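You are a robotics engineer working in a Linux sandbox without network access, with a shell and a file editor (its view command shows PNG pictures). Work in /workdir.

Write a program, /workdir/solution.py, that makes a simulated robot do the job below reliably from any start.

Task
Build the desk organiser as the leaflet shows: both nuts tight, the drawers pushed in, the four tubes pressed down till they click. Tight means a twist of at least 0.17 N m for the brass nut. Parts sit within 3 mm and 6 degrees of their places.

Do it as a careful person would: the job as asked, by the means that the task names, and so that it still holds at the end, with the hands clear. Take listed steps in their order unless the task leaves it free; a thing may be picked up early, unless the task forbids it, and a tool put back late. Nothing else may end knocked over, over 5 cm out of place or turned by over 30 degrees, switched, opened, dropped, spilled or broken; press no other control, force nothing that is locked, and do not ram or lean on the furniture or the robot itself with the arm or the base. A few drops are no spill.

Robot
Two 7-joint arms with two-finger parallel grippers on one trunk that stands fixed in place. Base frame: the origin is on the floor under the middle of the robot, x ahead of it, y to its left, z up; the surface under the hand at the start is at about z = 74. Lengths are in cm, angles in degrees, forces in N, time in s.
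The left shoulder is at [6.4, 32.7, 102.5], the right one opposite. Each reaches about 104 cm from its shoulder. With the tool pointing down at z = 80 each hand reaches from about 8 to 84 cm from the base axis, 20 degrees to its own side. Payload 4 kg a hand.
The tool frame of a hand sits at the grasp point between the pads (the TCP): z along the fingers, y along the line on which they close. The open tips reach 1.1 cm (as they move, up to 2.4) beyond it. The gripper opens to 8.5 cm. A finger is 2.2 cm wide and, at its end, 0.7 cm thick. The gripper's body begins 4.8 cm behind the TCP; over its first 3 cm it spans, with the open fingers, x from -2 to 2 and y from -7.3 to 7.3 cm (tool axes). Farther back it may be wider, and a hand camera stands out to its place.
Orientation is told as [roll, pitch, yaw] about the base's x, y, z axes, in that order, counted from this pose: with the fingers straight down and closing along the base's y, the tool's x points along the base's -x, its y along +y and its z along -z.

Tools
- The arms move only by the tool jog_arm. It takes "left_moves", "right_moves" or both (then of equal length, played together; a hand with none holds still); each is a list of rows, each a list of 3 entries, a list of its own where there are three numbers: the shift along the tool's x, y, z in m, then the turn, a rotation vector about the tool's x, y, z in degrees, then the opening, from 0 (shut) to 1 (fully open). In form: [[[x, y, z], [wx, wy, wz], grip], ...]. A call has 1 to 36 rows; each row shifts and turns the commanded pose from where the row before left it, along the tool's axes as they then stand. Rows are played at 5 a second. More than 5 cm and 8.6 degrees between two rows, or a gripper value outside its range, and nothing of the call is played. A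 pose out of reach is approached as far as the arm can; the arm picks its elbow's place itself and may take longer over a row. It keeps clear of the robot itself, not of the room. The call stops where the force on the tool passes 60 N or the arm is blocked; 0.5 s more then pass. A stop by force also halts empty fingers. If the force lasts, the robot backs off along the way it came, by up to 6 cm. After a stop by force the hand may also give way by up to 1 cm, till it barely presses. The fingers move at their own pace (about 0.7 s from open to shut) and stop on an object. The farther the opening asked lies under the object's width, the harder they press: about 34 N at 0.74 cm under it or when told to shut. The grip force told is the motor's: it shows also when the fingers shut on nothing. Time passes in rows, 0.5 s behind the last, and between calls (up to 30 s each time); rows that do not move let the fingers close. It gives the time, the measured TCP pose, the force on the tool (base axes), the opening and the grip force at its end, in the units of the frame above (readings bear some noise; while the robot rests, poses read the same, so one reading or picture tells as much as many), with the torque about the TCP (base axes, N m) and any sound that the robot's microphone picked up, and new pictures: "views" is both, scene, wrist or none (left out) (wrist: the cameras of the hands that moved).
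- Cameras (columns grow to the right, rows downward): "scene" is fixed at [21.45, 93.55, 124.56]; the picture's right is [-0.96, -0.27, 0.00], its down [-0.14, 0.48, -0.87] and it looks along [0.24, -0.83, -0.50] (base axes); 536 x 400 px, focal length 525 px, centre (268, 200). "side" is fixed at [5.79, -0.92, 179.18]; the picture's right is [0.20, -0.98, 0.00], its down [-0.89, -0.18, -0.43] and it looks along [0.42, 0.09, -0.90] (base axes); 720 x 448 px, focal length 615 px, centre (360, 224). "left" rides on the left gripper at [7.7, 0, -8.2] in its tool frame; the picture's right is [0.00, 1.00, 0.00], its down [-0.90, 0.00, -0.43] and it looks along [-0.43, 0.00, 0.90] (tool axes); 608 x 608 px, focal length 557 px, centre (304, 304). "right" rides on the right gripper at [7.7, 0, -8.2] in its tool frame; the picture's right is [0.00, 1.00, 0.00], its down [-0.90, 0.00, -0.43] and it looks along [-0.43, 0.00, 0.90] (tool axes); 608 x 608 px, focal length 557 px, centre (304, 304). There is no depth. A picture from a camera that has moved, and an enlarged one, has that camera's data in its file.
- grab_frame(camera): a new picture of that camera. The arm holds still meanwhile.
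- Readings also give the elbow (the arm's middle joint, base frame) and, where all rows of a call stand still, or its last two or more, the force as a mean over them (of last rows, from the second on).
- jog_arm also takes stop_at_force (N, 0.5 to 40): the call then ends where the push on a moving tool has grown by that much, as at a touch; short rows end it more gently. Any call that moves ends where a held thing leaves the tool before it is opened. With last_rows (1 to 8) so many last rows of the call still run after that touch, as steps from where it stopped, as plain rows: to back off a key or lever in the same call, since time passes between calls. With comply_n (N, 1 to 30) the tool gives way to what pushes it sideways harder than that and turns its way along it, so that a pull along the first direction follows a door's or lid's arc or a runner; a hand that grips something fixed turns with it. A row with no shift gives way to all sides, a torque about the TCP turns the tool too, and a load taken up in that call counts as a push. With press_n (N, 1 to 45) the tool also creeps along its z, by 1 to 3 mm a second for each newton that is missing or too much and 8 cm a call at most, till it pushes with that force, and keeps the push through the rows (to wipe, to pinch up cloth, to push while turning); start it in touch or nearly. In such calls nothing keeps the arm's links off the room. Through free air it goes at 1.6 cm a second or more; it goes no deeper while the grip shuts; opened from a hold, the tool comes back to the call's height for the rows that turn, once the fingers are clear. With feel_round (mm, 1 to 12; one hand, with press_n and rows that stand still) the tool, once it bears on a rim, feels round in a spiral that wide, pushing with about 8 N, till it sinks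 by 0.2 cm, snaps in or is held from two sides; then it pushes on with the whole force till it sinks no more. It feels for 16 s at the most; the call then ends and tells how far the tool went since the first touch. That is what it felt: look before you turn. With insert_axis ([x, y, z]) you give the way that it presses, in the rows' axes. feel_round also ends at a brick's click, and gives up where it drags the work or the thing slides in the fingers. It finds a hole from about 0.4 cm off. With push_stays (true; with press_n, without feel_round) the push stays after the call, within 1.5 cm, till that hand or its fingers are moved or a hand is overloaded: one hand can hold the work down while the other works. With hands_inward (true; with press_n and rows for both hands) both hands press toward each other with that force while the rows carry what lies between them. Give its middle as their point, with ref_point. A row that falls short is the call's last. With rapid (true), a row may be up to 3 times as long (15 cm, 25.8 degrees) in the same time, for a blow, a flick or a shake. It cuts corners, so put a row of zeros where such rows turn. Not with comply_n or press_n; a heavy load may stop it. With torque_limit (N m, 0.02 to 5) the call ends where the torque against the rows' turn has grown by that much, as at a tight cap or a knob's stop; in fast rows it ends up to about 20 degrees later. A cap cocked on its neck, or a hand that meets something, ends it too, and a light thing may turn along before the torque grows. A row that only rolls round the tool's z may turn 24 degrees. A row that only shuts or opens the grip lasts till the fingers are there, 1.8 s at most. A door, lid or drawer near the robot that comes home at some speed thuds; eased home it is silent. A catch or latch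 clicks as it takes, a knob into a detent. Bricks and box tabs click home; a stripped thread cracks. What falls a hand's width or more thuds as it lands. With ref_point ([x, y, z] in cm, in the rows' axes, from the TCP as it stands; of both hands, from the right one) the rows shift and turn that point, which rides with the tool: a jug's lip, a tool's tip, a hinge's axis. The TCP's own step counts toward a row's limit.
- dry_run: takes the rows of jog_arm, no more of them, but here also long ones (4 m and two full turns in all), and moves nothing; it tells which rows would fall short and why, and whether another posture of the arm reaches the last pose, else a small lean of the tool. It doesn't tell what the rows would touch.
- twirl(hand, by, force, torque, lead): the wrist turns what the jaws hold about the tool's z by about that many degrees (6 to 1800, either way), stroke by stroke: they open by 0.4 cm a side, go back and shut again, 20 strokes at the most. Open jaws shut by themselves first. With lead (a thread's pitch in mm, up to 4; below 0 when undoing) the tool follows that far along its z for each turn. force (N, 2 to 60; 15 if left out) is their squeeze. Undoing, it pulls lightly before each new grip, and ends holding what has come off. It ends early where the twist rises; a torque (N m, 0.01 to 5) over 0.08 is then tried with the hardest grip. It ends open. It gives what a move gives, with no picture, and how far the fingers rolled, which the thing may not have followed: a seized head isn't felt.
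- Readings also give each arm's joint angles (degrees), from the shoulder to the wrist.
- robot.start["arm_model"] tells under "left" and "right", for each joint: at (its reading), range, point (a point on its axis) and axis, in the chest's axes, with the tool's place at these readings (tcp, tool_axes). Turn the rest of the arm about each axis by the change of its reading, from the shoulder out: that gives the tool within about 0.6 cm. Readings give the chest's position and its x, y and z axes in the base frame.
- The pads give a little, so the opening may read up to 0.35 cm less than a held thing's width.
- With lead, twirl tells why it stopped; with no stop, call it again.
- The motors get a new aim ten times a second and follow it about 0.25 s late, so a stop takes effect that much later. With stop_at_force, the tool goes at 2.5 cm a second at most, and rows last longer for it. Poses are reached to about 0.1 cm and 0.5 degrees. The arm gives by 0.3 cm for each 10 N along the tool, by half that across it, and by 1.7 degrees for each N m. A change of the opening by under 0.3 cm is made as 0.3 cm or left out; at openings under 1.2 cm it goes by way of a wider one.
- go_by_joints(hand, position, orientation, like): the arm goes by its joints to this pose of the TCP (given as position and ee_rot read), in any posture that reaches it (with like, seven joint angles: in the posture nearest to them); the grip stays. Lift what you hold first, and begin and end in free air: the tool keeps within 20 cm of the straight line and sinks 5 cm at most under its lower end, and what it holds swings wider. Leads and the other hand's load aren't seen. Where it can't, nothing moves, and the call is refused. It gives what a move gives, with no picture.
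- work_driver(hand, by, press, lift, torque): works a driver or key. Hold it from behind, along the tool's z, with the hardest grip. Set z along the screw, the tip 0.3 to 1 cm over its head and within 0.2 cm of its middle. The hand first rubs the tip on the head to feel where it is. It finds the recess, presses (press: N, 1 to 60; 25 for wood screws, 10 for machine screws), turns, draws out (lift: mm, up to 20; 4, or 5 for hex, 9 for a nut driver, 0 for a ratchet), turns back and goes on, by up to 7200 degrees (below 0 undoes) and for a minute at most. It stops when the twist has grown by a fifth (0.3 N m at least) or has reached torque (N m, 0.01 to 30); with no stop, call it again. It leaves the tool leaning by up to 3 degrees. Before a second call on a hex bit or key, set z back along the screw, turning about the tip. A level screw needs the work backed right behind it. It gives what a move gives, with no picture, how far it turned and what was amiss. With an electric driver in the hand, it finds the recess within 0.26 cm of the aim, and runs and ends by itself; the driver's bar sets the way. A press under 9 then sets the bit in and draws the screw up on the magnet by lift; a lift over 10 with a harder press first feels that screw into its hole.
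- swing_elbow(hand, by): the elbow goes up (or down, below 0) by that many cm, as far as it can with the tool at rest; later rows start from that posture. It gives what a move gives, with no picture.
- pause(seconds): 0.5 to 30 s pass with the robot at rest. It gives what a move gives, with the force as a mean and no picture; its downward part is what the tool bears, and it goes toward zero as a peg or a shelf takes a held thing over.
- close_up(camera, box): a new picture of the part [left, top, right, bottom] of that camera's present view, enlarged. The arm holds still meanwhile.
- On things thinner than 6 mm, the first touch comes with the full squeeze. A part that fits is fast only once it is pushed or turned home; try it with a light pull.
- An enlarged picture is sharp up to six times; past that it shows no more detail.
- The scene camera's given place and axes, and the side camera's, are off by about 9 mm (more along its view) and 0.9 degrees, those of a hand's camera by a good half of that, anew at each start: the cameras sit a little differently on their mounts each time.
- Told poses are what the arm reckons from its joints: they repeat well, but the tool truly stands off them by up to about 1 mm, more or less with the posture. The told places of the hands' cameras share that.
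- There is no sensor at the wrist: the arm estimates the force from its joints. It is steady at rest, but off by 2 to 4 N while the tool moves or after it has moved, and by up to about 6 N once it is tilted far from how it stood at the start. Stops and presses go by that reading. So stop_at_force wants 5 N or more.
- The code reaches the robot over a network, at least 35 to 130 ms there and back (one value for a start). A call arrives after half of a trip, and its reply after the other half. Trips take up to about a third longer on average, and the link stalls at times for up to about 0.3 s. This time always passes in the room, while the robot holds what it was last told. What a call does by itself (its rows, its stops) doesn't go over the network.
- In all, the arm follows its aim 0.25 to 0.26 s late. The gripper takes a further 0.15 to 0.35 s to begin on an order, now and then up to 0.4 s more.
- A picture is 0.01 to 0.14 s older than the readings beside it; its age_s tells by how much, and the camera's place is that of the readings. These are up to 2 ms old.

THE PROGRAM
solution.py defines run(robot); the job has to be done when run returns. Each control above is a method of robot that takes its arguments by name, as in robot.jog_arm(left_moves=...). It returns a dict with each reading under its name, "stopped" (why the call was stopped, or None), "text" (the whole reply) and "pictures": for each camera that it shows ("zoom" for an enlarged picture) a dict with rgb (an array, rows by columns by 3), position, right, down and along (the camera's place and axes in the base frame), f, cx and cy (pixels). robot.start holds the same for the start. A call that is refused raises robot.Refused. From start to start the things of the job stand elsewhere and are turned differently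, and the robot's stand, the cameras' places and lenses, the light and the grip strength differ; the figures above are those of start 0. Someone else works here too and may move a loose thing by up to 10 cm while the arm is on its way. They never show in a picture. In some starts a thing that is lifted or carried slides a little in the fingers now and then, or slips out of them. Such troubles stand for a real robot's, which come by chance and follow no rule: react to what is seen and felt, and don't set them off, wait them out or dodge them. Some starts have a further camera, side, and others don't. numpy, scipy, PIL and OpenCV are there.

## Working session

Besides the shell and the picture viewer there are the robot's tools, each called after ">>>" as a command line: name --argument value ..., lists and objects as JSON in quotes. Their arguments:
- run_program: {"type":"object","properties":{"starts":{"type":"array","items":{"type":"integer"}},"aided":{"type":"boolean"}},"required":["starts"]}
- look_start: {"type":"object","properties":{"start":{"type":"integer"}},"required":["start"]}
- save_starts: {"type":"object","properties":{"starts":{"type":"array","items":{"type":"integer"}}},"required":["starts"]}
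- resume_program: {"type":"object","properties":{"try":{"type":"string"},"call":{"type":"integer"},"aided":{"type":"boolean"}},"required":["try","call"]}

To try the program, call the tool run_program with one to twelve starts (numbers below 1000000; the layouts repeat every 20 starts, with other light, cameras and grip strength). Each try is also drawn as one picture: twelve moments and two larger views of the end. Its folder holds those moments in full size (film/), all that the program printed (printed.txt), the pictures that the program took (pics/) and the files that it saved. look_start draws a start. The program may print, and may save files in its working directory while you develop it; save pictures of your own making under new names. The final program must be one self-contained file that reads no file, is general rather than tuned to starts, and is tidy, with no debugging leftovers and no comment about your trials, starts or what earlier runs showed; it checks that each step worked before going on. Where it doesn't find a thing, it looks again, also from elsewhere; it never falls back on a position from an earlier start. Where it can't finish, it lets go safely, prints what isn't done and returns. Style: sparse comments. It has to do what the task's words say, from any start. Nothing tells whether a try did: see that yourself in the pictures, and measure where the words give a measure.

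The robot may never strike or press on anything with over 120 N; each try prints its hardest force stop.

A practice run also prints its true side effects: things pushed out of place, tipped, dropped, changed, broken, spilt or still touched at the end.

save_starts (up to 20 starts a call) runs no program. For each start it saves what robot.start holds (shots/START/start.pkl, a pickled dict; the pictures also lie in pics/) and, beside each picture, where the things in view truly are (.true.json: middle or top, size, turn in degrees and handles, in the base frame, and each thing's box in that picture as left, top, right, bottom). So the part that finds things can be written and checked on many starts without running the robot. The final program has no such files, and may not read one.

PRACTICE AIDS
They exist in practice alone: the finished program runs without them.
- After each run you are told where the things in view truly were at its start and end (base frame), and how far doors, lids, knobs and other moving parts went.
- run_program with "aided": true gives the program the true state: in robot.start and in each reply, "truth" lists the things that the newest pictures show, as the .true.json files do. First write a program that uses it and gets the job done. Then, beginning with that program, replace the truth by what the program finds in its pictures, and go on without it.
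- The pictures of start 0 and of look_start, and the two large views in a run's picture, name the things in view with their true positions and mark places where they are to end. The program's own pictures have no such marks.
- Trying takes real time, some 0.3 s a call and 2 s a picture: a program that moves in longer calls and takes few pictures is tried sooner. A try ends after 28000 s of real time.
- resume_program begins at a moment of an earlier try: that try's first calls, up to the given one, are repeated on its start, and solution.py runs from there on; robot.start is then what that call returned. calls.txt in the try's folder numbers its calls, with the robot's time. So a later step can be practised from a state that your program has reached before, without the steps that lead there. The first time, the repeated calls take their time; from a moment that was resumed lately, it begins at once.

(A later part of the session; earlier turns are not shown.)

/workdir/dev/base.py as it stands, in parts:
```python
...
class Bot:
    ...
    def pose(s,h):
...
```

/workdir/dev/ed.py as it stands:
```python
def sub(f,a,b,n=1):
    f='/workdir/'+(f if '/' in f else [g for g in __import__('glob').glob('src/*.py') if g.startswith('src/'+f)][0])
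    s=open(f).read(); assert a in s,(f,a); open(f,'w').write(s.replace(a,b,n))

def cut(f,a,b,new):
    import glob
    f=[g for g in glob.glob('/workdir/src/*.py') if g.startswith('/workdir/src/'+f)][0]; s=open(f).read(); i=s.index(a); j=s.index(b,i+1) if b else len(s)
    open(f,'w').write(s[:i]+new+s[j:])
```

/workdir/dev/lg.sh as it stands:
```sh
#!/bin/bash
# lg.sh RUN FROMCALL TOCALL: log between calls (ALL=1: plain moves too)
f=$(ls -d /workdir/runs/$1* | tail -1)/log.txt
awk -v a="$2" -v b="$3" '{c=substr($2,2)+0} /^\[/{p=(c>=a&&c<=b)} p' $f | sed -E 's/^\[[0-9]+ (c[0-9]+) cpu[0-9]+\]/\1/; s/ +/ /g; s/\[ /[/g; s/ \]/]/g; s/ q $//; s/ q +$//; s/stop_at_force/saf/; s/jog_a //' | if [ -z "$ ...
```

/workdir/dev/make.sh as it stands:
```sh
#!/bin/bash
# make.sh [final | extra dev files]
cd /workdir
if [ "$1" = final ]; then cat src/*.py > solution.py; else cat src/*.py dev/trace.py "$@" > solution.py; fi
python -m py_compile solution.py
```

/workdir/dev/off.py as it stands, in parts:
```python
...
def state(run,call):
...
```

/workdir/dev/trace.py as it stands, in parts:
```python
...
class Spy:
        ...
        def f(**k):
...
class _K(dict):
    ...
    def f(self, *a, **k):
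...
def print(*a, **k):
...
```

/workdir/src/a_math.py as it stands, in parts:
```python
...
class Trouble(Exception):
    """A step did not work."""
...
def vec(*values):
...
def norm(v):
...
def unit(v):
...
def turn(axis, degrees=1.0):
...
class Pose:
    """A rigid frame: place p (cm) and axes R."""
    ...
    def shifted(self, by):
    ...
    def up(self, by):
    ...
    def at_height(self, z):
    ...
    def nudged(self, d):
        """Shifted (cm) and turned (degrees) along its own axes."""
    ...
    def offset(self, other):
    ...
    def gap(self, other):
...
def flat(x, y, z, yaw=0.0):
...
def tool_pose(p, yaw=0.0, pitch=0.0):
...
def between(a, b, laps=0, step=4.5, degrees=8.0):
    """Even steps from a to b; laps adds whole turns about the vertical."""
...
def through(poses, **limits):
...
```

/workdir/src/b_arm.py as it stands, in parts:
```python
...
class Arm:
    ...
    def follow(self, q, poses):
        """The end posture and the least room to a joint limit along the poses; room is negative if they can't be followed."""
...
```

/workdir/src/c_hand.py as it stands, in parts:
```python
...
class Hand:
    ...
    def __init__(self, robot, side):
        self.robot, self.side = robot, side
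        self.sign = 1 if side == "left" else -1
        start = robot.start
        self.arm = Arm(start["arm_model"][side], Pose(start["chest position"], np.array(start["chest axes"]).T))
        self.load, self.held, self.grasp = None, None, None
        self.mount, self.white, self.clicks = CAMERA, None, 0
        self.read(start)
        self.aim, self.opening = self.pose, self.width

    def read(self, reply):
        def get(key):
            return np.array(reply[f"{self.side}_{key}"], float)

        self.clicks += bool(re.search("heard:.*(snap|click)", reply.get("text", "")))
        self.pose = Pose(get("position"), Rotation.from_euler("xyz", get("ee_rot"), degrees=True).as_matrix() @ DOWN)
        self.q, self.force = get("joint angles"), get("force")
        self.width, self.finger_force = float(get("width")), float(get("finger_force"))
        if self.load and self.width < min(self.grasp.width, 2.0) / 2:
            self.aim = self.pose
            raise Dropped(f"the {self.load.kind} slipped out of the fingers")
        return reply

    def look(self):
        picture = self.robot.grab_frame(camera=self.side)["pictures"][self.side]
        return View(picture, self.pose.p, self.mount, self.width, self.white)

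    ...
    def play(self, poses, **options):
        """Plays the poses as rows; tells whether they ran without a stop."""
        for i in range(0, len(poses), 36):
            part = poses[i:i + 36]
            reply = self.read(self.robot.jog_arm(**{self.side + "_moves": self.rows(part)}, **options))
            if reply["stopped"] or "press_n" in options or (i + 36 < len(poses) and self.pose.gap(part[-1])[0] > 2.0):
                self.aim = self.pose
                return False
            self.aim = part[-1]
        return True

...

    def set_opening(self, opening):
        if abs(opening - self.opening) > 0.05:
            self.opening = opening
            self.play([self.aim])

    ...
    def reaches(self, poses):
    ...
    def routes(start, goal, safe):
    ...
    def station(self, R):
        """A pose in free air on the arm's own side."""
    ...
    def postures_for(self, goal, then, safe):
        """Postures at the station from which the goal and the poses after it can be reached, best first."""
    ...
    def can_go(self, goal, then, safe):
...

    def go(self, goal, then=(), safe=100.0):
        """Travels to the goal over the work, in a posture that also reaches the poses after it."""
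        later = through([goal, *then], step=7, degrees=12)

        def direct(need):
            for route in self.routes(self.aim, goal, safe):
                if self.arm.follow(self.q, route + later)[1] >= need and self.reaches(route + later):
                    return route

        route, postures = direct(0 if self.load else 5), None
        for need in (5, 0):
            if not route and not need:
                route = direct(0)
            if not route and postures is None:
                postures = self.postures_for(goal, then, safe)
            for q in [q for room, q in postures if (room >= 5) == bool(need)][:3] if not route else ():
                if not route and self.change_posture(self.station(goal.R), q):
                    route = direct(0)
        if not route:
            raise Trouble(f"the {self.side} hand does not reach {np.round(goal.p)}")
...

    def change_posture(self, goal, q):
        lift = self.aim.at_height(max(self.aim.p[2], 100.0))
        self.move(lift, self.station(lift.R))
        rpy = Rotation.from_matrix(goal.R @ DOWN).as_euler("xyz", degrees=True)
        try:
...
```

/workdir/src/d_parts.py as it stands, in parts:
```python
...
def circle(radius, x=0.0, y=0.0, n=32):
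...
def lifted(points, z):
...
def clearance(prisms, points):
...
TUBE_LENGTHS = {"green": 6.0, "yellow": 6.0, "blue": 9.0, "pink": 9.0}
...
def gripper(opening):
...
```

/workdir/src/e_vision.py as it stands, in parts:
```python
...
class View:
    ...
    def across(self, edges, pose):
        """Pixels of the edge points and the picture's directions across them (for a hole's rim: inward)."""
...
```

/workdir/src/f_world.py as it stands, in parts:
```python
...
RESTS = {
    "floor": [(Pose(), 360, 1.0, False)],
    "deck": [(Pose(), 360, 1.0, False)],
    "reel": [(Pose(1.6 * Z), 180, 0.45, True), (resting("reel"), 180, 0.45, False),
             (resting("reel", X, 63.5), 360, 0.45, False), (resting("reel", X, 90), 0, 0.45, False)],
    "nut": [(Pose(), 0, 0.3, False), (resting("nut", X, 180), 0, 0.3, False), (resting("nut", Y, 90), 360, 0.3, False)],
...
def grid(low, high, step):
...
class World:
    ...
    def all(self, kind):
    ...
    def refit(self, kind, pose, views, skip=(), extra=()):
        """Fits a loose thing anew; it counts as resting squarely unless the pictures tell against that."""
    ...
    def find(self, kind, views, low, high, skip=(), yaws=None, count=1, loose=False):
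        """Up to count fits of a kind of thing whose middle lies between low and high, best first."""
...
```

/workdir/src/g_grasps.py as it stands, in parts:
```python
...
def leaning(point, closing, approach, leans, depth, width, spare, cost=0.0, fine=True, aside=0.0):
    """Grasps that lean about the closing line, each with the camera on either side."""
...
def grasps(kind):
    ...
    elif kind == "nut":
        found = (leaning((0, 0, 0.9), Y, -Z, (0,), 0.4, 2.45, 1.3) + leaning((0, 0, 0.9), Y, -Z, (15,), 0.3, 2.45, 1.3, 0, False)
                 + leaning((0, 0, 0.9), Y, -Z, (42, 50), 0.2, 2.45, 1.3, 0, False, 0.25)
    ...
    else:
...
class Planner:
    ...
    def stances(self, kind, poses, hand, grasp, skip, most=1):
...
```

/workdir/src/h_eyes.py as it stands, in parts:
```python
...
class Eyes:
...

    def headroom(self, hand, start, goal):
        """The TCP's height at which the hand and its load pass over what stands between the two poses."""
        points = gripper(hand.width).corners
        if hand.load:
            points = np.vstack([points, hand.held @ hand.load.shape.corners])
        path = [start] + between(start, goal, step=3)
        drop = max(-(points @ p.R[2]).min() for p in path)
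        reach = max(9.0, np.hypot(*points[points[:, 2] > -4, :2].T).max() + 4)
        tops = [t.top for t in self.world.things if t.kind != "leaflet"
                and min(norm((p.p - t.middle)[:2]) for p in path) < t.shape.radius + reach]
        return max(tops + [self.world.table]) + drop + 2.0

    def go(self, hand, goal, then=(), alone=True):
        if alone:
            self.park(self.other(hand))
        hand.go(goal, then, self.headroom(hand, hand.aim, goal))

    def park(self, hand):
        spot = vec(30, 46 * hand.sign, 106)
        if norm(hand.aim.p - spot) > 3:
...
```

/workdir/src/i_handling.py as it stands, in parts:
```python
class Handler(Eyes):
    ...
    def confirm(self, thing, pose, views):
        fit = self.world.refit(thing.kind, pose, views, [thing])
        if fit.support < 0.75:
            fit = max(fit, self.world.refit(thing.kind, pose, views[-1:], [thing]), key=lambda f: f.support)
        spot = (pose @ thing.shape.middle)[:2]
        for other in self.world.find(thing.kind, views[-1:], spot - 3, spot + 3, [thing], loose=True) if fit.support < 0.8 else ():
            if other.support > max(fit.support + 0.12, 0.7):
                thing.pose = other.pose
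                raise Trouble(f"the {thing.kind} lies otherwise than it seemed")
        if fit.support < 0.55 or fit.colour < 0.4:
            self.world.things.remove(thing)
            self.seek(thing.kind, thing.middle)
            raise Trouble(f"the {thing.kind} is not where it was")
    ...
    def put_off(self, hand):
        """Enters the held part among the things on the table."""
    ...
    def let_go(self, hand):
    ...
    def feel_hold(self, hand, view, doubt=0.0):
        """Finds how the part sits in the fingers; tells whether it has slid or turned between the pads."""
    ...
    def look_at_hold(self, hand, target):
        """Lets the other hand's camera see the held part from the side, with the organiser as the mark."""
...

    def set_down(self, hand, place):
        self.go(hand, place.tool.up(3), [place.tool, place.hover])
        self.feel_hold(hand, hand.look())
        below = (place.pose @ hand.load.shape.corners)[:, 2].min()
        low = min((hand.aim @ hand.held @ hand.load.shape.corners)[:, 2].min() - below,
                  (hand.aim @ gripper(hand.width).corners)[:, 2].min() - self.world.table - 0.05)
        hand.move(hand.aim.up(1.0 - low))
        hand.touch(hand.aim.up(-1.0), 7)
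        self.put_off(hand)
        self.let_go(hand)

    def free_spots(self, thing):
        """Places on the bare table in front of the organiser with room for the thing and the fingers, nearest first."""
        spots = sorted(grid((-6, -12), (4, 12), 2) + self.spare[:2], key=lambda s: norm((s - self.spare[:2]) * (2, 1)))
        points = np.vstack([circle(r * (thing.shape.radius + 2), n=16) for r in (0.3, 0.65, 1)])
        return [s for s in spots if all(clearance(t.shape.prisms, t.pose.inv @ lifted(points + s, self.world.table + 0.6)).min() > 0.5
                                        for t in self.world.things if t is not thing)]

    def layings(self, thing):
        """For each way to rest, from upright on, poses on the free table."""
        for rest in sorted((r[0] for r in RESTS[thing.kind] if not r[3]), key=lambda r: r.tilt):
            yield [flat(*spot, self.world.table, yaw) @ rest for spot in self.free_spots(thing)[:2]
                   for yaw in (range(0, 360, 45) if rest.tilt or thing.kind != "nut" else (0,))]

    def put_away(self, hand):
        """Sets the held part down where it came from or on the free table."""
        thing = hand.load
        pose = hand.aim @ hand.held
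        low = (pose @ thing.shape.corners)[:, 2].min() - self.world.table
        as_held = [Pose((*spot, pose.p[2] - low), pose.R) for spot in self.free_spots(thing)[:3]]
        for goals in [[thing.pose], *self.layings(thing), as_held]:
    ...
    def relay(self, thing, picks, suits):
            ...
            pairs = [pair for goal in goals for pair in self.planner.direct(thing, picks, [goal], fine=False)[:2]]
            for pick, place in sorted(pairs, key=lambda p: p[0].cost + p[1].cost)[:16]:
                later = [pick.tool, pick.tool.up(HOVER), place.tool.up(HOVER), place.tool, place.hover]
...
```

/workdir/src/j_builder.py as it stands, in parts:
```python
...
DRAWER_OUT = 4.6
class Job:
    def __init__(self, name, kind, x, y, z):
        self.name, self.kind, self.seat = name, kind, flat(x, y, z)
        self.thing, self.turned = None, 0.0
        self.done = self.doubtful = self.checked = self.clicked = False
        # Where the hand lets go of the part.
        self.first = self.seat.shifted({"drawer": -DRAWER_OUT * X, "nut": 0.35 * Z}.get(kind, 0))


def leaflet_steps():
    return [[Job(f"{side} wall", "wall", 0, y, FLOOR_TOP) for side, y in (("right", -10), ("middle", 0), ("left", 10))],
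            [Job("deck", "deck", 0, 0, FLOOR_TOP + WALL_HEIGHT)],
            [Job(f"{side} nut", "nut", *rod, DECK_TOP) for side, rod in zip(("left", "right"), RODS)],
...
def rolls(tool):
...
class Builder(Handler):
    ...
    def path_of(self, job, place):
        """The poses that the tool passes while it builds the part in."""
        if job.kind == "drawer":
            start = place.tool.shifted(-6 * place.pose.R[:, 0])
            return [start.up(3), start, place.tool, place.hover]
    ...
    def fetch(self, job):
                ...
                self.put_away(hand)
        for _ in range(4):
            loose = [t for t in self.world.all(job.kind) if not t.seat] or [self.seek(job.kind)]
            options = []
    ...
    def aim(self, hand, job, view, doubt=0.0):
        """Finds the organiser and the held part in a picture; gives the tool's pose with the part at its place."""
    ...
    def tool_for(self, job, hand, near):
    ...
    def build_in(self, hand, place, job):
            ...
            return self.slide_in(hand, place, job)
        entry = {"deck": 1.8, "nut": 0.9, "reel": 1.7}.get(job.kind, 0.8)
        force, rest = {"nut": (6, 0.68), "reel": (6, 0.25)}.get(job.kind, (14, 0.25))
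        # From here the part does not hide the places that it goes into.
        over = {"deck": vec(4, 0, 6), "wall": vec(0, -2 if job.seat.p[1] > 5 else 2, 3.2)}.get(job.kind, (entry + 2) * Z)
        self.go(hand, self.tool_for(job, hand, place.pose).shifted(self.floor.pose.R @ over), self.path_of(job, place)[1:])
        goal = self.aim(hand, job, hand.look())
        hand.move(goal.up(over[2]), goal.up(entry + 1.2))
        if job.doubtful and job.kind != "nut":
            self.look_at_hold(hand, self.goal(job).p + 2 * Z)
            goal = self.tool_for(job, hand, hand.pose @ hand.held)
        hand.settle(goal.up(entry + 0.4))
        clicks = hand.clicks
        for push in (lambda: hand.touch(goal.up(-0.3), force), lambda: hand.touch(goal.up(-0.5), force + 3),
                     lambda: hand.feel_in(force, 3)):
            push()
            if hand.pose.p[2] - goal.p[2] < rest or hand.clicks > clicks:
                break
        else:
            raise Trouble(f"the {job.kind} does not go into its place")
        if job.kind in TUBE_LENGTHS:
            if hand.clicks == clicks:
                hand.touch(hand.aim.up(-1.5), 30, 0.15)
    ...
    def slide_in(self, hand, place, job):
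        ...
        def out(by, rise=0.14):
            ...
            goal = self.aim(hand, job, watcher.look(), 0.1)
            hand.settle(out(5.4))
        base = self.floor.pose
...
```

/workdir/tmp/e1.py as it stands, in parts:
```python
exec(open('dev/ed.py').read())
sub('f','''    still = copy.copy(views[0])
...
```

```bash
cd /workdir && grep -h "REFUSED" runs/01[5-7]*/log.txt | cut -c1-260 | head; grep -h " off " runs/016_start12[34]/log.txt runs/017_start141/log.txt runs/017_start107/log.txt | sed -E 's/.*\] +off //; s/ +/ /g' | grep -E "divider|cheek|reel" | head -40; cat src/b_arm.py | sed -n 1,83p
```

```text
[1289 c536 cpu89] REFUSED go_by_joints it found no way there; nothing moved
[1291 c538 cpu89] REFUSED go_by_joints it found no way there; nothing moved
[1292 c540 cpu89] REFUSED go_by_joints it found no way there; nothing moved
[1297 c546 cpu89] REFUSED go_by_joints it found no way there; nothing moved
[1298 c548 cpu89] REFUSED go_by_joints it found no way there; nothing moved
[1302 c553 cpu89] REFUSED go_by_joints it found no way there; nothing moved
[1303 c556 cpu89] REFUSED go_by_joints it found no way there; nothing moved
[1304 c558 cpu89] REFUSED go_by_joints it found no way there; nothing moved
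[1305 c560 cpu89] REFUSED go_by_joints it found no way there; nothing moved
[1309 c565 cpu89] REFUSED go_by_joints it found no way there; nothing moved
inner cheek [ 0.04 -0.01 -0.05] [-0.08 -0.25 -0.03]
outer cheek [ 0.01 -0. -0.06] [ 0.18 -0.19 0.07]
divider [ 0.06 -0.02 -0.09] [-0.14 -0.1 -0.09]
reel [-0.02 0. 0.01] [ 0.27 0. -0.02]
inner cheek [ 0.03 -0. 0. ] [-0.06 -0. -0.47]
outer cheek [-0.01 -0.01 -0. ] [ 0.05 -0.03 0.46]
divider [ 0.01 -0.02 -0.01] [-0.05 0.02 -0.15]
reel [-0.07 0.01 0. ] [-0.02 -0. -0.06]
inner cheek [ 0.04 -0.01 -0.02] [ 0.05 -0.11 0.13]
outer cheek [ 0.06 -0.01 -0.11] [-0.01 -0.35 -0.12]
divider [-0.02 -0.01 0.06] [-0.44 0.02 -0.01]
reel [ 0.07 -0.01 0.01] [ 0.25 -0. -0.02]
inner cheek [ 0.03 -0.01 -0. ] [-0.04 -0.01 -0.06]
outer cheek [-0. -0.02 -0. ] [ 0.01 -0.01 0.14]
divider [ 0.01 0.03 -0. ] [ 0.01 0.02 -0.09]
reel [0.01 0.02 0. ] [-0. -0. -0.01]
inner cheek [0.01 0.03 0. ] [ 0.27 -0.02 0.21]
outer cheek [ 0.05 0.02 -0.05] [ 0.17 -0.43 0.06]
divider [ 0.07 0.02 -0.23] [0. 0.19 0.21]
reel [0.06 0.02 0.03] [0.48 0. 0.05]
inner cheek [ 0.02 0.02 -0. ] [-0.06 -0.01 -0.49]
outer cheek [ 0.02 0.01 -0. ] [ 0.03 -0.02 0.87]
divider [-0.01 0.01 -0.01] [-0. 0.02 -0.02]
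reel [0.04 0.03 0. ] [-0.04 0. 0.01]
inner cheek [-0.01 0. 0. ] [ 0.06 -0.22 0.04]
outer cheek [ 0.01 -0.01 -0.02] [ 0.02 -0.13 0.03]
divider [-0.02 0.01 0.07] [0.06 0.01 0.15]
reel [0.05 0.01 0.05] [ 0.15 0. -0.01]
inner cheek [-0.01 -0.02 -0. ] [-0. -0.01 -0.65]
outer cheek [-0.01 -0.01 -0. ] [ 0.02 -0.02 0.7 ]
divider [ 0.02 0. -0.01] [-0.03 0.03 0.08]
reel [-0.02 0.03 0. ] [ 0.04 -0. 0. ]


ELBOW_FLOOR, WRIST = 100.0, 31.0


class Arm:
    """Kinematics of one arm, from the model that the robot gives."""

    def __init__(self, model, chest):
        self.zero = np.array(model["at"], float)
        self.low, self.high = np.array(model["range"], float).T
        self.points = chest @ np.array(model["point"], float)
        self.axes = unit(np.array(model["axis"], float) @ chest.R.T)
        self.tool = chest @ Pose(model["tcp"], Rotation.from_matrix(np.array(model["tool_axes"]).T).as_matrix())
        self.shoulder = self.points[1]

    def stretch(self, tool):
        """From the shoulder to the wrist."""
        return tool.along(-WRIST).p - self.shoulder

    def forward(self, q):
        R, t = np.eye(3), np.zeros(3)
        points, axes = np.empty((7, 3)), np.empty((7, 3))
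        for i, (point, axis, d) in enumerate(zip(self.points, self.axes, q - self.zero)):
            points[i], axes[i] = R @ point + t, R @ axis
            R = R @ turn(axis, d)
            t = points[i] - R @ point
        return Pose(R @ self.tool.p + t, R @ self.tool.R), points, axes

    def margin(self, q):
        room = np.minimum(q - self.low, self.high - q)
        return float(min(room.min(), room[3] if q[3] > 70 else room[3] - 14))

    def solve(self, q, goal, rounds=8, relax=2.0):
        """Joint angles near q that reach the goal, drifting off the limits; None if there are none."""
        q = np.array(q, float)
        for k in range(rounds):
            pose, points, axes = self.forward(q)
            error = np.r_[(goal.p - pose.p) / 30, cv2.Rodrigues(goal.R @ pose.R.T)[0].ravel()]
            size = norm(error)
            if size < 2e-3 and k:
                return q
            J = np.vstack([np.cross(axes, pose.p - points).T / 30, axes.T])
            push = (np.exp((self.low - q) / 15) - np.exp((q - self.high) / 15)) * 4
            push[1] -= np.sign(q[1]) * np.clip((abs(q[1]) - 55) / 60, 0, 1)
            push = np.radians(np.clip(push, -1, 1) * relax) * (k < rounds - 4 and (k == 0 or size > 0.02))
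            free = np.ones(7)
            for _ in range(3):
                A = J * free
                inverse = A.T @ np.linalg.inv(A @ A.T + 1e-4 * np.eye(6))
                dq = np.degrees(push * free + inverse @ (error * min(1, 0.5 / (size + 1e-9)) - A @ push))
                stuck = ((q <= self.low) & (dq < 0)) | ((q >= self.high) & (dq > 0))
                if not stuck.any():
                    break
                free[stuck] = 0
            q = np.clip(q + dq * min(1, 30 / (abs(dq).max() + 1e-9)), self.low, self.high)
        return None

    def follow(self, q, poses):
        """The end posture and the least room to a joint limit along the poses; room is negative if they can't be followed."""
        room = 90.0
        for pose in poses:
            nxt = self.solve(q, pose)
            if nxt is None or abs(nxt - q).max() > 35 or self.forward(nxt)[1][3][2] < ELBOW_FLOOR:
                return q, -1.0
            q = nxt
            room = min(room, self.margin(q))
        return q, room

    def postures(self, goal):
        """Different joint solutions for a pose, with the elbow up."""
        bearing = np.sign(self.axes[0][2]) * heading(self.stretch(goal))
        found = []
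        for swing, flip, wrist, roll in itertools.product((0, -55, 55), (1, -1), (1, -1), (-90, 90)):
            q = vec(bearing - swing * 0.6, 35, swing, 85, -swing * 0.4, 75, roll)
            if flip < 0:
                q[:3] = q[0] + 180, -q[1], q[2] + 180
            if wrist < 0:
                q[4:6] = q[4] + 180, -q[5]
            q = self.solve(np.clip(wrap(q), self.low + 3, self.high - 3), goal, rounds=30, relax=4.0)
            if q is not None and all(abs(q - other).max() > 20 for other in found):
                found.append(q)
        return [q for q in found if self.forward(q)[1][3][2] > ELBOW_FLOOR + 8]
```

```bash
cd /workdir && for r in runs/01[5-7]*/log.txt; do echo $r $(grep -c "go_by " $r) $(grep -c REFUSED $r); done; ALL=1 W=200 dev/lg.sh 017_start107 505 545 | grep -v FIT | head -50
```

```text
runs/015_start101/log.txt 10 17
runs/015_start102/log.txt 5 1
runs/015_start103/log.txt 0 0
runs/015_start104/log.txt 4 0
runs/016_start106/log.txt 6 1
runs/016_start117/log.txt 18 2
runs/016_start123/log.txt 6 1
runs/016_start124/log.txt 6 3
runs/017_start105/log.txt 1 0
runs/017_start107/log.txt 11 2
runs/017_start126/log.txt 6 0
runs/017_start137/log.txt 1 0
runs/017_start141/log.txt 6 4
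runs/017_start142/log.txt 12 0
c505 l 1 [50.44 6.4 101.49] [-11.3 36.1 45.] F [-0.3 1.5 1.3] w 3.95 0.1
c506 look 90 left [50.44 6.4 101.49] y-134.9 t142.5
c507 l 2 [49.1 3.68 97.56] [-11.3 36.1 45.] F [-0.1 0. 0.5] w 3.95 0.0
c508 look 91 left [49.1 3.68 97.56] y-134.9 t142.4
c509 l 1 [48.49 2.3 95.58] [-11.3 36.1 45.1] F [0.6 0.9 2.9] w 3.95 0.1
c510 look 92 left [48.49 2.3 95.58] y-134.8 t142.5
c511 l 1 [48.52 2.12 95.26] [-11.4 36.8 44.9] F [2.6 -0.7 2.3] w 3.95 0.1
c512 ! l 6 {'saf': 8} [47.78 0.69 93.21] [-11.4 36.8 45.] F [1.4 -0.1 3.3] w 3.95 0.1
c513 l 1 [47.78 0.67 93.22] [-11.5 36.8 45.] F [2.5 -0.7 3.5] w 3.0 43.2
c514 r 1 [43.97 -5.48 91.25] [5.2 -31. 55.6] F [-1. 0.7 -1.1] w 3.8 0.0
c515 r 4 [41.92 -10.02 99.44] [5.1 -31.1 55.6] F [-0.7 1.2 0.3] w 3.8 0.0
c515 PLACE left tool [63.11 5.91 88.83] yaw -60 tilt 28 pt [0. 0. 7.2] w 2.95 cost 1.12
c516 r 6 [42.7 -20.34 108.11] [5.3 -31.1 55.5] F [0. -0.3 -1.] w 3.8 0.1
c517 go_by r 0 [39.97 -26. 108.] [-0.2 -0.1 57.2] F [0.2 1.6 -0.2] w 3.8 0.1 q [-14 6 -28 94 3 80 -138] 
c519 r 8 [29.93 -45.98 106.04] [0.3 -0.1 57.2] F [-0.5 2.2 -0.4] w 3.8 0.1
c521 l 23 [63.04 5.82 91.58] [0.1 -27.8 -60.2] F [-1.5 -3.2 -2.4] w 3.0 42.9 q [20 37 6 86 145 -42 68] 
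c522 look 93 left [63.04 5.82 91.58] y119.9 t152.2
c522 in tool [-0.07 0. 1.3] [0.27 -0.04 -0.13] [0.97, 0.97, 0.74, 0.82, 0.55]
c522 goal [63.23 5.98 88.79]
c523 l 2 [63.16 5.94 90.75] [0.3 -27.8 -60.3] F [0.3 -2.2 -2.9] w 3.0 42.9
c524 l 3 [63.26 5.87 89.96] [0.4 -27.9 -60.4] F [2.2 -0.6 -1.7] w 3.0 43.4
c525 l 3 [63.24 6.03 90.03] [0.3 -27.9 -60.1] F [-1.2 0.8 -1.3] w 3.0 42.7
c526 l 3 [63.2 5.93 89.97] [0.3 -27.9 -60.2] F [-2. -1.3 -0.3] w 3.0 42.7
c527 ! l 8 {'saf': 14} [63.23 5.97 88.88] [0.3 -28. -60.2] F [0.3 2. 5.4] w 3.0 43.4
c528 ! l 10 {'saf': 30} [63.26 6.02 88.76] [0.3 -28.5 -60.3] F [-8.4 3.4 24.2] w 3.0 42.8 q [18 40 4 88 142 -38 72] ['heard: snap']
c529 l 1 [63.25 6.01 88.77] [0.4 -28.5 -60.3] F [-0.7 -0.5 -0.1] w 3.0 42.7
c530 l 1 [63.26 6.09 88.73] [0.5 -28.2 -60.2] F [0.9 0.5 -2.3] w 3.95 0.0
c531 l 3 [61.67 8.71 94.47] [0.5 -28.2 -60.2] F [0.6 -1.3 -1.1] w 3.95 0.1
c532 look 94 left [61.67 8.71 94.47] y119.9 t151.7
c532 off pink tube [-0.02 0.02 0.03] [0. -0.05 0.]
c532 === JOB inner cheek
c532 PICK cheek left tool [52.88 28.3 80.74] yaw -0 tilt 0 pt [0. 0. 3.4] w 0.6 cost 3.00
c533 l 1 [61.66 8.67 94.44] [0.5 -28.2 -60.2] F [0.7 -1.1 -1.] w 1.56 0.2
c535 l 14 [52.84 28.36 87.14] [0.2 0.1 -0.2] F [1.9 -0.6 -0.5] w 1.56 0.1 q [28 35 34 97 157 -54 15] 
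c536 look 95 left [52.84 28.36 87.14] y179.8 t179.7
c537 l 2 [52.93 28.36 83.68] [-0.2 0.2 0.3] F [0.8 1.3 -1.] w 1.56 0.1
c538 look 96 left [52.93 28.36 83.68] y-179.7 t179.8
c539 l 1 [52.94 28.36 83.27] [-0.2 0.2 0.3] F [0.6 1.2 0.7] w 1.56 0.1
c540 ! l 6 {'saf': 8} [52.93 28.39 80.7] [-0.2 0.2 0.3] F [-0.9 -0.5 -1.9] w 1.56 0.1
c541 l 1 [52.91 28.34 80.71] [-0.1 -0.1 0.] F [-0.2 -0.8 -2.4] w 0.61 41.8
c542 l 3 [52.92 28.31 82.25] [-0.1 -0.2 0.] F [1.5 0.4 -1.5] w 0.61 41.5
c542 PLACE left tool [60.87 -5.1 85.94] yaw -0 tilt 0 pt [0. 0. 3.4] w 0.6 cost 6.12
c544 l 17 [60.82 -5.02 88.68] [-0.2 -0.1 -0.1] F [0.9 -0.2 -1.7] w 0.61 42.2 q [45 60 34 43 150 -83 -22] 
c545 look 97 left [60.82 -5.02 88.68] y179.9 t179.8
c545 in tool [-0.05 -0.02 2.01] [-0.12 -0.02 0.] [0.92, 0.84, 0.8, 0.91, 0.89]
c545 goal [60.82 -5.1 85.83]
```

```bash
cd /workdir && for r in 017_start141 016_start124 017_start107 015_start101; do echo "## $r"; grep -n REFUSED runs/$r/log.txt | head -4 | cut -d: -f1 | while read n; do sed -n "$((n-2)),$((n+2))p" runs/$r/log.txt | sed -E 's/^\[([0-9]+) (c[0-9]+) cpu[0-9]+\]/\2/; s/ +/ /g; s/\[ /[/g; s/ \]/]/g; s/jog_a //' | cut -c1-170; echo; done; done | head -80; grep -B1 -A1 "go_by_joints" runs/017_start141/calls.txt | head -12 | cut -c1-300
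```

```text
## 017_start141
c325 r 1 [49.12 4.83 93.46] [0.1 -3.8 -1.4] F [-0.8 0.3 -0.6] w 1.99 0.1 q 
c326 r 14 [41.01 -26.05 107.98] [0.2 -3.8 -1.4] F [0.4 1.5 -0.8] w 1.99 0.1 q [-39 9 -58 95 9 76 158] 
c327 REFUSED go_by_joints it found no way there; nothing moved
c329 r 11 [54.23 -42.31 85.9] [-0.1 0.1 19.1] F [-0.9 1.2 -0.3] w 1.99 0.2 q [-44 53 -62 92 50 68 170] 
c330 look 57 right [54.23 -42.31 85.9] y-160.9 t179.9

c440 PLACE right tool [63.14 6.91 88.91] yaw 58 tilt 15 pt [0. 0. 7.2] w 2.95 cost 0.54
c441 r 14 [42.98 -25.28 108.06] [0.3 -15.2 14.7] F [-0.3 0.7 -0.2] w 3.01 26.0 q [-66 21 -100 102 27 68 156] 
c442 REFUSED go_by_joints it found no way there; nothing moved
c443 r 2 [43.05 -25.23 108.06] [0.3 -15.1 14.7] F [-0.6 0.9 -0.4] w 3.01 25.9 q 
c444 REFUSED go_by_joints it found no way there; nothing moved

c442 REFUSED go_by_joints it found no way there; nothing moved
c443 r 2 [43.05 -25.23 108.06] [0.3 -15.1 14.7] F [-0.6 0.9 -0.4] w 3.01 25.9 q 
c444 REFUSED go_by_joints it found no way there; nothing moved
c445 r 2 [43.05 -25.23 108.06] [0.3 -15.1 14.7] F [-0.6 0.9 -0.4] w 3.01 25.8 q 
c446 REFUSED go_by_joints it found no way there; nothing moved

c444 REFUSED go_by_joints it found no way there; nothing moved
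c445 r 2 [43.05 -25.23 108.06] [0.3 -15.1 14.7] F [-0.6 0.9 -0.4] w 3.01 25.8 q 
c446 REFUSED go_by_joints it found no way there; nothing moved
c448 r 36 [60.8 2.76 101.85] [-0.2 -15.3 97.6] F [-0.4 -0.4 0.5] w 3.01 25.8 q [21 48 -15 41 -3 85 -113] 
c449 r 10 [63.27 6.77 91.97] [0.2 -15.2 57.8] F [-0.2 0.9 -1.] w 3.01 26.3 q [30 50 -3 55 -5 62 -152] 

## 016_start124
c403 PLACE left tool [59.1 15.42 88.95] yaw 42 tilt 0 pt [0. 0. 7.2] w 2.95 cost 0.11
c404 l 19 [39.97 26.17 107.79] [-0.2 -0.1 15.] F [1.3 -0.3 -1.5] w 3.01 38.6 q [-31 9 -48 94 -174 -80 -34] 
c405 REFUSED go_by_joints it found no way there; nothing moved
c406 l 2 [40.04 25.9 107.99] [-0.2 0. 15.] F [0. 0.1 -0.8] w 3.01 38.5 q 
c407 REFUSED go_by_joints it found no way there; nothing moved

c405 REFUSED go_by_joints it found no way there; nothing moved
c406 l 2 [40.04 25.9 107.99] [-0.2 0. 15.] F [0. 0.1 -0.8] w 3.01 38.5 q 
c407 REFUSED go_by_joints it found no way there; nothing moved
c408 l 2 [40.04 25.92 107.99] [-0.2 0. 15.] F [0.2 0.2 -0.8] w 3.01 38.9 q 
c409 REFUSED go_by_joints it found no way there; nothing moved

c407 REFUSED go_by_joints it found no way there; nothing moved
c408 l 2 [40.04 25.92 107.99] [-0.2 0. 15.] F [0.2 0.2 -0.8] w 3.01 38.9 q 
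c409 REFUSED go_by_joints it found no way there; nothing moved
c411 l 11 [59.11 15.34 91.79] [0. 0. 41.3] F [0.8 -0.4 -1.5] w 3.01 39.0 q [1 44 -34 72 -155 -71 -77] 
c412 look 76 left [59.11 15.34 91.79] y-138.8 t180.0

## 017_start107
c207 l 8 [30.03 46.04 106.13] [-0.1 0.1 -0.1] F [0.1 -1. -2.4] w 3.76 0.1 q 
c208 r 9 [39.96 -25.89 107.97] [-0.1 0.3 -0.3] F [1.6 1.2 -0.5] w 3.8 0.0 q [-48 23 -84 93 23 85 142] 
c209 REFUSED go_by_joints it found no way there; nothing moved
c209 PRINT right nut: the right hand does not reach [46. -3. 83.]
c210 ! pause l 0 {'seconds': 0.5} [30.02 46.04 106.13] [-0.1 0.1 -0.1] F [1.1 0.3 -3.2] w 3.76 0.2 q [-86 52 -124 107 42 104 141] 

c211 PICK nut right tool [45.83 -2.6 76.89] yaw -0 tilt 0 pt [0. 0. 0.9] w 2.45 cost 0.00
c212 r 2 [40. -26.03 108.01] [0. 0. -0.3] F [1.5 1.4 0.2] w 3.8 0.1 q 
c213 REFUSED go_by_joints it found no way there; nothing moved
c213 PRINT right nut: the right hand does not reach [46. -3. 83.]
c214 ! pause l 0 {'seconds': 0.5} [30.02 46.04 106.13] [-0.1 0.1 -0.1] F [1. 0.1 -3.1] w 3.76 0.0 q [-86 52 -124 107 42 104 141] 

## 015_start101
c534 dry left left hand would fall short: row 11 (row 11: the arm would meet the robot's body; short by 1.9 cm and 0.0 degrees; no clear posture reaches the last po
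c535 ! l 13 [46.73 32.19 108.] [-3.6 -49.2 48.] F [-0.6 -1.1 -0.9] w 2.81 22.6 q [-103 -6 -130 117 -126 -55 -106] ['stops so far: 1, the hardest at 86 N']
c536 REFUSED go_by_joints it found no way there; nothing moved
c537 ! l 2 [46.72 32.18 108.] [-3.7 -49.2 48.] F [-0.5 -1. -0.8] w 2.81 22.8 q ['stops so far: 1, the hardest at 86 N']
c538 REFUSED go_by_joints it found no way there; nothing moved

c536 REFUSED go_by_joints it found no way there; nothing moved
c537 ! l 2 [46.72 32.18 108.] [-3.7 -49.2 48.] F [-0.5 -1. -0.8] w 2.81 22.8 q ['stops so far: 1, the hardest at 86 N']
c538 REFUSED go_by_joints it found no way there; nothing moved
c539 ! l 2 [46.72 32.18 108.] [-3.7 -49.2 48.] F [-0.6 -1. -0.9] w 2.81 23.2 q ['stops so far: 1, the hardest at 86 N']
c540 REFUSED go_by_joints it found no way there; nothing moved

c538 REFUSED go_by_joints it found no way there; nothing moved
c539 ! l 2 [46.72 32.18 108.] [-3.7 -49.2 48.] F [-0.6 -1. -0.9] w 2.81 23.2 q ['stops so far: 1, the hardest at 86 N']
c540 REFUSED go_by_joints it found no way there; nothing moved
c541 dry left left hand would fall short: row 16 (row 16: the arm would meet the robot's body; short by 1.9 cm and 0.0 degrees; no clear posture reaches the last po
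c542 ! l 2 [46.72 32.18 108.] [-3.7 -49.2 48.] F [-0.5 -1. -0.9] w 2.81 22.6 q ['stops so far: 1, the hardest at 86 N']

c544 dry left left hand would fall short: row 17 (row 17: the arm would meet the robot's body; short by 1.8 cm and 0.0 degrees; no clear posture reaches the last po
c545 ! l 2 [47.77 33.57 108.02] [-6.1 -65.3 51.] F [0.9 -0.9 -3.] w 2.81 22.4 q ['stops so far: 1, the hardest at 86 N']
c546 REFUSED go_by_joints it found no way there; nothing moved
c547 ! l 2 [47.77 33.58 108.01] [-6. -65.3 51.] F [0.9 -0.9 -3.] w 2.81 23.1 q ['stops so far: 1, the hardest at 86 N']
18 29.3 s jog_arm
19 43.3 s go_by_joints
20 43.4 s dry_run
--
140 280.2 s jog_arm
141 294.7 s go_by_joints
142 294.9 s dry_run
--
199 512.7 s jog_arm
200 528.9 s go_by_joints
201 529.1 s dry_run
--
```

```bash
cd /workdir && cp -r src tmp/src_bak1 && python - <<'EOF'
exec(open('dev/ed.py').read())
sub('c', "        self.aim, self.opening = self.pose, self.width\n", "        self.aim, self.readings, self.opening = self.pose, 1, self.width\n")
sub('c', """            self.aim = self.pose
            raise Dropped""", """            self.reckon(afresh=True)
            raise Dropped""")
sub('c', """    def look(self):""", '''    def reckon(self, afresh=False):
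        """The arm comes to rest a little off its commanded pose; the running mean of the readings tells that pose."""
        self.readings = 1 if afresh else min(self.readings + 1, 4)
        self.aim = self.aim.nudged(self.aim.offset(self.pose) / self.readings)

    def look(self):''')
sub('c', """        self.aim = self.pose
        return reply

    def rows""", """        self.reckon(afresh=True)
        return reply

    def rows""")
cut('c', "            if reply[\"stopped\"] or", "    def set_opening", '''            if reply["stopped"] or (i + 36 < len(poses) and self.pose.gap(part[-1])[0] > 2.0):
                self.reckon(afresh=True)
                return False
            self.aim = part[-1]
        return True

    def travel(self, poses):
        """Plays poses through free air and makes sure of the last."""
        for _ in range(2):
            ran = self.play(poses)
            shift, twist = self.pose.gap(poses[-1])
            self.reckon(afresh=not ran or shift > 0.3 or twist > 1.2)
            if not ran or (shift < 0.35 and twist < 1.5):
                break
            poses = between(self.aim, poses[-1], step=2) + poses[-1:]
        if not ran or shift > 1.0 or twist > 3.0:
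            raise Trouble(f"the {self.side} hand was stopped on its way")

    def move(self, *goals, step=3.0):
        self.travel(through([self.aim, *goals], step=step))

    def touch(self, goal, force, step=0.2):
        """Moves toward the goal till it meets that force, and lets up where it has not got there."""
        way = unit(goal.p - self.aim.p)
        ran = self.play(between(self.aim, goal, step=step), stop_at_force=force)
        got = goal.shifted(way * ((self.pose.p - goal.p) @ way))
        if not ran:
            self.aim = got
        elif norm(got.p - goal.p) > 0.4:
            self.play(between(goal, got))

    def wiggle(self, radius, depth):
        """Circles on the spot while it bears down, so that a chamfer finds its hole."""
        middle = self.aim.up(-depth)
        ring = [Pose(middle.p + radius * turn(Z, a) @ X, turn(Z, 3 * radius * np.sin(np.radians(1.5 * a))) @ middle.R)
                for a in range(0, 720, 30)]
        self.play([middle, *ring, middle])

    def settle(self, goal, points=(0, 0, 0), way=Z):
        """In free air: steps up to the goal again till these points of the tool are in line with their places."""
        for _ in range(8):
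            self.play(between(self.aim, goal.up(0.4).nudged([0, 0, 0, 0, 0, 1.2])) + [goal, goal])
            self.reckon()
            if abs(np.cross(self.pose @ points - goal @ points, way)).max() < 0.05:
                break

''')
cut('c', "    def go(self, goal", "    def change_posture", '''    def route(self, goal, then, safe):
        """A way to the goal, if need be after a change of posture, that leaves the poses after it in reach."""
        later = through([goal, *then], step=7, degrees=12)

        def direct(need):
            for route in self.routes(self.aim, goal, safe):
                if self.arm.follow(self.q, route + later)[1] >= need and self.reaches(route + later):
                    return route

        route, postures = direct(0 if self.load else 5), None
        for need in (5, 0):
            if not route and not need:
                route = direct(0)
            if not route and postures is None:
                postures = self.postures_for(goal, then, safe)
            for q in [q for room, q in postures if (room >= 5) == bool(need)][:3] if not route else ():
                if not route and self.change_posture(self.station(goal.R), q):
                    route = direct(0)
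        return route

    def go(self, goal, then=(), safe=100.0):
        """Travels to the goal, no lower than safe on the way across."""
        route = self.route(goal, then, safe) or (len(then) > 2 and self.route(goal, then[:2], safe))
        if not route:
            raise Trouble(f"the {self.side} hand does not reach {np.round(goal.p)}")
        self.travel(route + [goal])

''')
sub('c', "        self.move(lift, self.station(lift.R))\n", "        if norm(self.aim.p - self.station(lift.R).p) > 1:\n            self.move(lift, self.station(lift.R))\n")

cut('h', "    def headroom", "    def go(self, hand", '''    def headroom(self, hand, start, goal):
        """The TCP's height at which the hand and its load pass over what stands between the two poses."""
        points = gripper(hand.width).corners
        if hand.load:
            points = np.vstack([points, hand.held @ hand.load.shape.corners])
        path = [start] + between(start, goal, step=3)
        points = np.vstack([points @ p.R.T for p in path])
        points = points[np.argsort(-np.hypot(*points[:, :2].T))]
        reach, low = np.hypot(*points[:, :2].T) + (3 if hand.load else 10), np.minimum.accumulate(points[:, 2])
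        need = self.world.table - low[-1]
        for thing in self.world.things:
            hull = thing.pose @ thing.shape.hull
            gaps = np.min([np.hypot(*(hull - p.p)[:, :2].T) for p in path], axis=0)
            over = np.searchsorted(-reach, -gaps)
            if thing.kind != "leaflet":
                need = (hull[:, 2] - low[over - 1])[over > 0].max(initial=need)
        return need + 2.0

''')

sub('i', """        fit = self.world.refit(thing.kind, pose, views, [thing])
        if fit.support < 0.75:
            fit = max(fit, self.world.refit(thing.kind, pose, views[-1:], [thing]), key=lambda f: f.support)
        spot = (pose @ thing.shape.middle)[:2]
        for other in self.world.find(thing.kind, views[-1:], spot - 3, spot + 3, [thing], loose=True) if fit.support < 0.8 else ():
            if other.support > max(fit.support + 0.12, 0.7):
""", """        fit = self.world.refit(thing.kind, pose, views, [thing])
        if fit.support < 0.75:
            fit = max(fit, self.world.refit(thing.kind, pose, views[-1:], [thing]), key=lambda f: f.support)
        spot, rivals = (pose @ thing.shape.middle)[:2], []
        if thing.kind == "nut":
            rivals.append((self.world.refit("nut", fit.pose @ Pose(1.8 * Z, turn(Y, 180)), views, [thing]), 0.03))
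        if fit.support < 0.8:
            rivals += [(f, 0.12) for f in self.world.find(thing.kind, views[-1:], spot - 3, spot + 3, [thing], loose=True)]
        for other, lead in rivals:
            if other.support > max(fit.support + lead, 0.7):
""")
cut('i', "    def set_down", "    def put_away", '''    def set_down(self, hand, place):
        self.go(hand, place.tool.up(3), [place.tool, place.hover])
        with contextlib.suppress(Trouble):
            self.feel_hold(hand, hand.look())
        below = (place.pose @ hand.load.shape.corners)[:, 2].min()
        low = min((hand.aim @ hand.held @ hand.load.shape.corners)[:, 2].min() - below,
                  (hand.aim @ gripper(hand.width).corners)[:, 2].min() - self.world.table - 0.05)
        hand.touch(hand.aim.up(-low), 7, 0.3)
        self.put_off(hand)
        self.let_go(hand)

    def free_spots(self, thing, near):
        """Places on the bare table with room for the thing and the fingers, nearest first."""
        spots = sorted(grid((-6, -12), (4, 12), 2) + near[:2], key=lambda s: norm((s - near[:2]) * (2, 1)))
        points = np.vstack([circle(r * (thing.shape.radius + 2), n=16) for r in (0.3, 0.65, 1)])
        return [s for s in spots if all(clearance(t.shape.prisms, t.pose.inv @ lifted(points + s, self.world.table + 0.6)).min() > 0.5
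                                        for t in self.world.things if t is not thing)]

    def layings(self, thing):
        """For each way to rest, from upright on, poses on the free table: in front of the organiser, or close by."""
        spots = self.free_spots(thing, self.spare)[:2] + [s for s in self.free_spots(thing, thing.middle)[:1]
                                                          if norm(s - thing.middle[:2]) < 5]
        for rest in sorted((r[0] for r in RESTS[thing.kind] if not r[3]), key=lambda r: r.tilt):
            yield [flat(*spot, self.world.table, yaw) @ rest for spot in spots
                   for yaw in (range(0, 360, 45) if rest.tilt or thing.kind != "nut" else (0,))]

''')
sub('i', "self.free_spots(thing)[:3]", "self.free_spots(thing, self.spare)[:3]")
sub('i', "key=lambda p: p[0].cost + p[1].cost)[:16]", "key=lambda p: p[0].cost + p[1].cost + p[0].pose.gap(p[1].pose)[0] / 10)[:24]")

sub('g', """        found = (leaning((0, 0, 0.9), Y, -Z, (0,), 0.4, 2.45, 1.3) + leaning((0, 0, 0.9), Y, -Z, (15,), 0.3, 2.45, 1.3, 0, False)""",
 """        found = (leaning((0, 0, 0.9), Y, -Z, (0,), 0.4, 2.45, 1.3, 3) + leaning((0, 0, 0.9), Y, -Z, (0,), 0.68, 2.45, 1.3)
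                 + leaning((0, 0, 0.9), Y, -Z, (15,), 0.3, 2.45, 1.3, 3, False)""")

sub('j', """        self.first = self.seat.shifted({"drawer": -DRAWER_OUT * X, "nut": 0.35 * Z}.get(kind, 0))
""", """        self.first = self.seat.shifted({"drawer": -DRAWER_OUT * X, "nut": 0.35 * Z}.get(kind, 0))
        self.entry = {"deck": 1.8, "nut": 0.9, "reel": 1.7}.get(kind, 0.8)
        # From here the part does not hide the places that it goes into.
        self.peek = {"deck": vec(4, 0, 6), "wall": vec(0, -2 if y > 5 else 2, 3.2),
                     "drawer": vec(-6.5, 0, 5)}.get(kind, (self.entry + 2) * Z)
""")
sub('j', "self.thing, self.turned = None, 0.0", "self.thing, self.turned, self.tries = None, 0.0, 0")
cut('j', '        if job.kind == "drawer":\n            start = place', "        for _ in range(4):\n            loose", '''        start = place.tool.shifted(self.floor.pose.R @ job.peek)
        if job.kind == "drawer":
            return [start, start.at_height(place.tool.p[2]), place.tool, place.hover]
        return [start, place.tool.up(job.peek[2]), place.tool, *(rolls(place.tool) if job.kind == "nut" else ()), place.hover]

    def fetch(self, job):
        """Gets a part for the job into a hand, in a grasp that it can be built in with."""
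        for hand in self.hands:
            if hand.load:
                job.tries += 1
                for place in self.planner.stances(job.kind, [self.goal(job)], hand, hand.grasp, [], 3):
                    start, *later = self.path_of(job, place)
                    if job.tries % 4 and hand.can_go(start, later, 92):
                        return hand, place
                self.put_away(hand)
''')
cut('j', '        entry = {"deck"', "        if job.kind in TUBE_LENGTHS:\n            if hand.clicks", '''        force, rest = {"nut": (6, 0.68), "reel": (6, 0.25)}.get(job.kind, (14, 0.25))
        self.go(hand, self.tool_for(job, hand, place.pose).shifted(self.floor.pose.R @ job.peek), self.path_of(job, place)[1:])
        goal = self.aim(hand, job, hand.look())
        hand.move(goal.up(job.peek[2]), goal.up(job.entry + 1.2))
        if job.doubtful and job.kind != "nut":
            self.look_at_hold(hand, self.goal(job).p + 2 * Z)
            goal = self.tool_for(job, hand, hand.pose @ hand.held)
        corners = hand.held @ hand.load.shape.corners
        heights = (goal @ corners)[:, 2]
        hand.settle(goal.up(job.entry + 0.4), corners[heights < heights.min() + 0.7])
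        clicks = hand.clicks
        for radius in (0, 0.15, 0.25, 0.35):
            if radius:
                hand.wiggle(radius, min(force / 30, hand.aim.p[2] - goal.p[2]))
            hand.touch(goal.up(-0.3), force)
            if hand.pose.p[2] - goal.p[2] < rest or hand.clicks > clicks:
                break
        else:
            raise Trouble(f"the {job.kind} does not go into its place")
''')
sub('j', "hand.settle(out(5.4))", "hand.settle(out(5.4), hand.held @ hand.load.shape.corners, self.floor.pose.R[:, 0])")
EOF
grep -n "top\b" src/*.py | grep -v "_TOP" | head; dev/make.sh && cat > tmp/t2.py <<'EOF'
exec(open('dev/off.py').read())
B=state('017_start142',186)
h=B.left; t=[t for t in B.world.all('nut') if not t.seat][0]
import time
B.world.things.remove(t); h.load=t; h.grasp=grasps('nut')[2]; h.held=h.grasp.tool.inv; h.width=2.45
t0=time.time()
print(B.headroom(h,tool_pose((48.8,37,79.7)),tool_pose((50,1,79.8))),time.time()-t0)
print(B.headroom(h,tool_pose((48.8,37,79.7)),tool_pose((68,12,86))))
h.load=None
print(B.headroom(h,tool_pose((48.8,37,79.7)),tool_pose((50,1,79.8))))
print([(t.kind,t.middle.round(0).tolist()) for t in B.world.things if not t.seat])
EOF
python tmp/t2.py
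```

```text
src/c_hand.py:60:        """Plays the poses as rows; tells whether they ran without a stop."""
src/f_world.py:38:    def top(self):
src/h_eyes.py:167:        last, top = self.floor.pose, self.deck if self.deck.seat else self.floor
src/h_eyes.py:172:            found = search(view, top.shape, top.seat, last.yaw + np.arange(-35, 36, 3.5), spots, 1.0)
src/h_eyes.py:173:            fits = [self.world.fit_organiser(pose @ top.seat.inv, [view], reach=0.8) for _, pose in found[:4]]
src/j_builder.py:216:        """Enters the drawer under the other hand's camera; the organiser is too light to stop a wrong push."""
src/j_builder.py:265:            # A nut that bears on the deck alone levers its other end up, so both stop short of it at first.
83.9778070004 0.042824506759643555
87.37171588760737
87.30718594028728
[('leaflet', [85.0, 8.0, 94.0]), ('board', [59.0, 28.0, 75.0]), ('board', [60.0, -29.0, 75.0]), ('divider', [67.0, 22.0, 79.0]), ('reel', [55.0, 23.0, 77.0]), ('cheek', [55.0, 37.0, 77.0]), ('cheek', [55.0, 32.0, 77.0]), ('drawer', [52.0, -38.0, 77.0]), ('drawer', [55.0, -23.0, 77.0]), ('blue', [70.0, -20.0, 79.0]), ('pink', [70.0, -31.0, 79.0]), ('green', [71.0, -36.0, 78.0]), ('yellow', [70.0, -25.0, 78.0])]
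```

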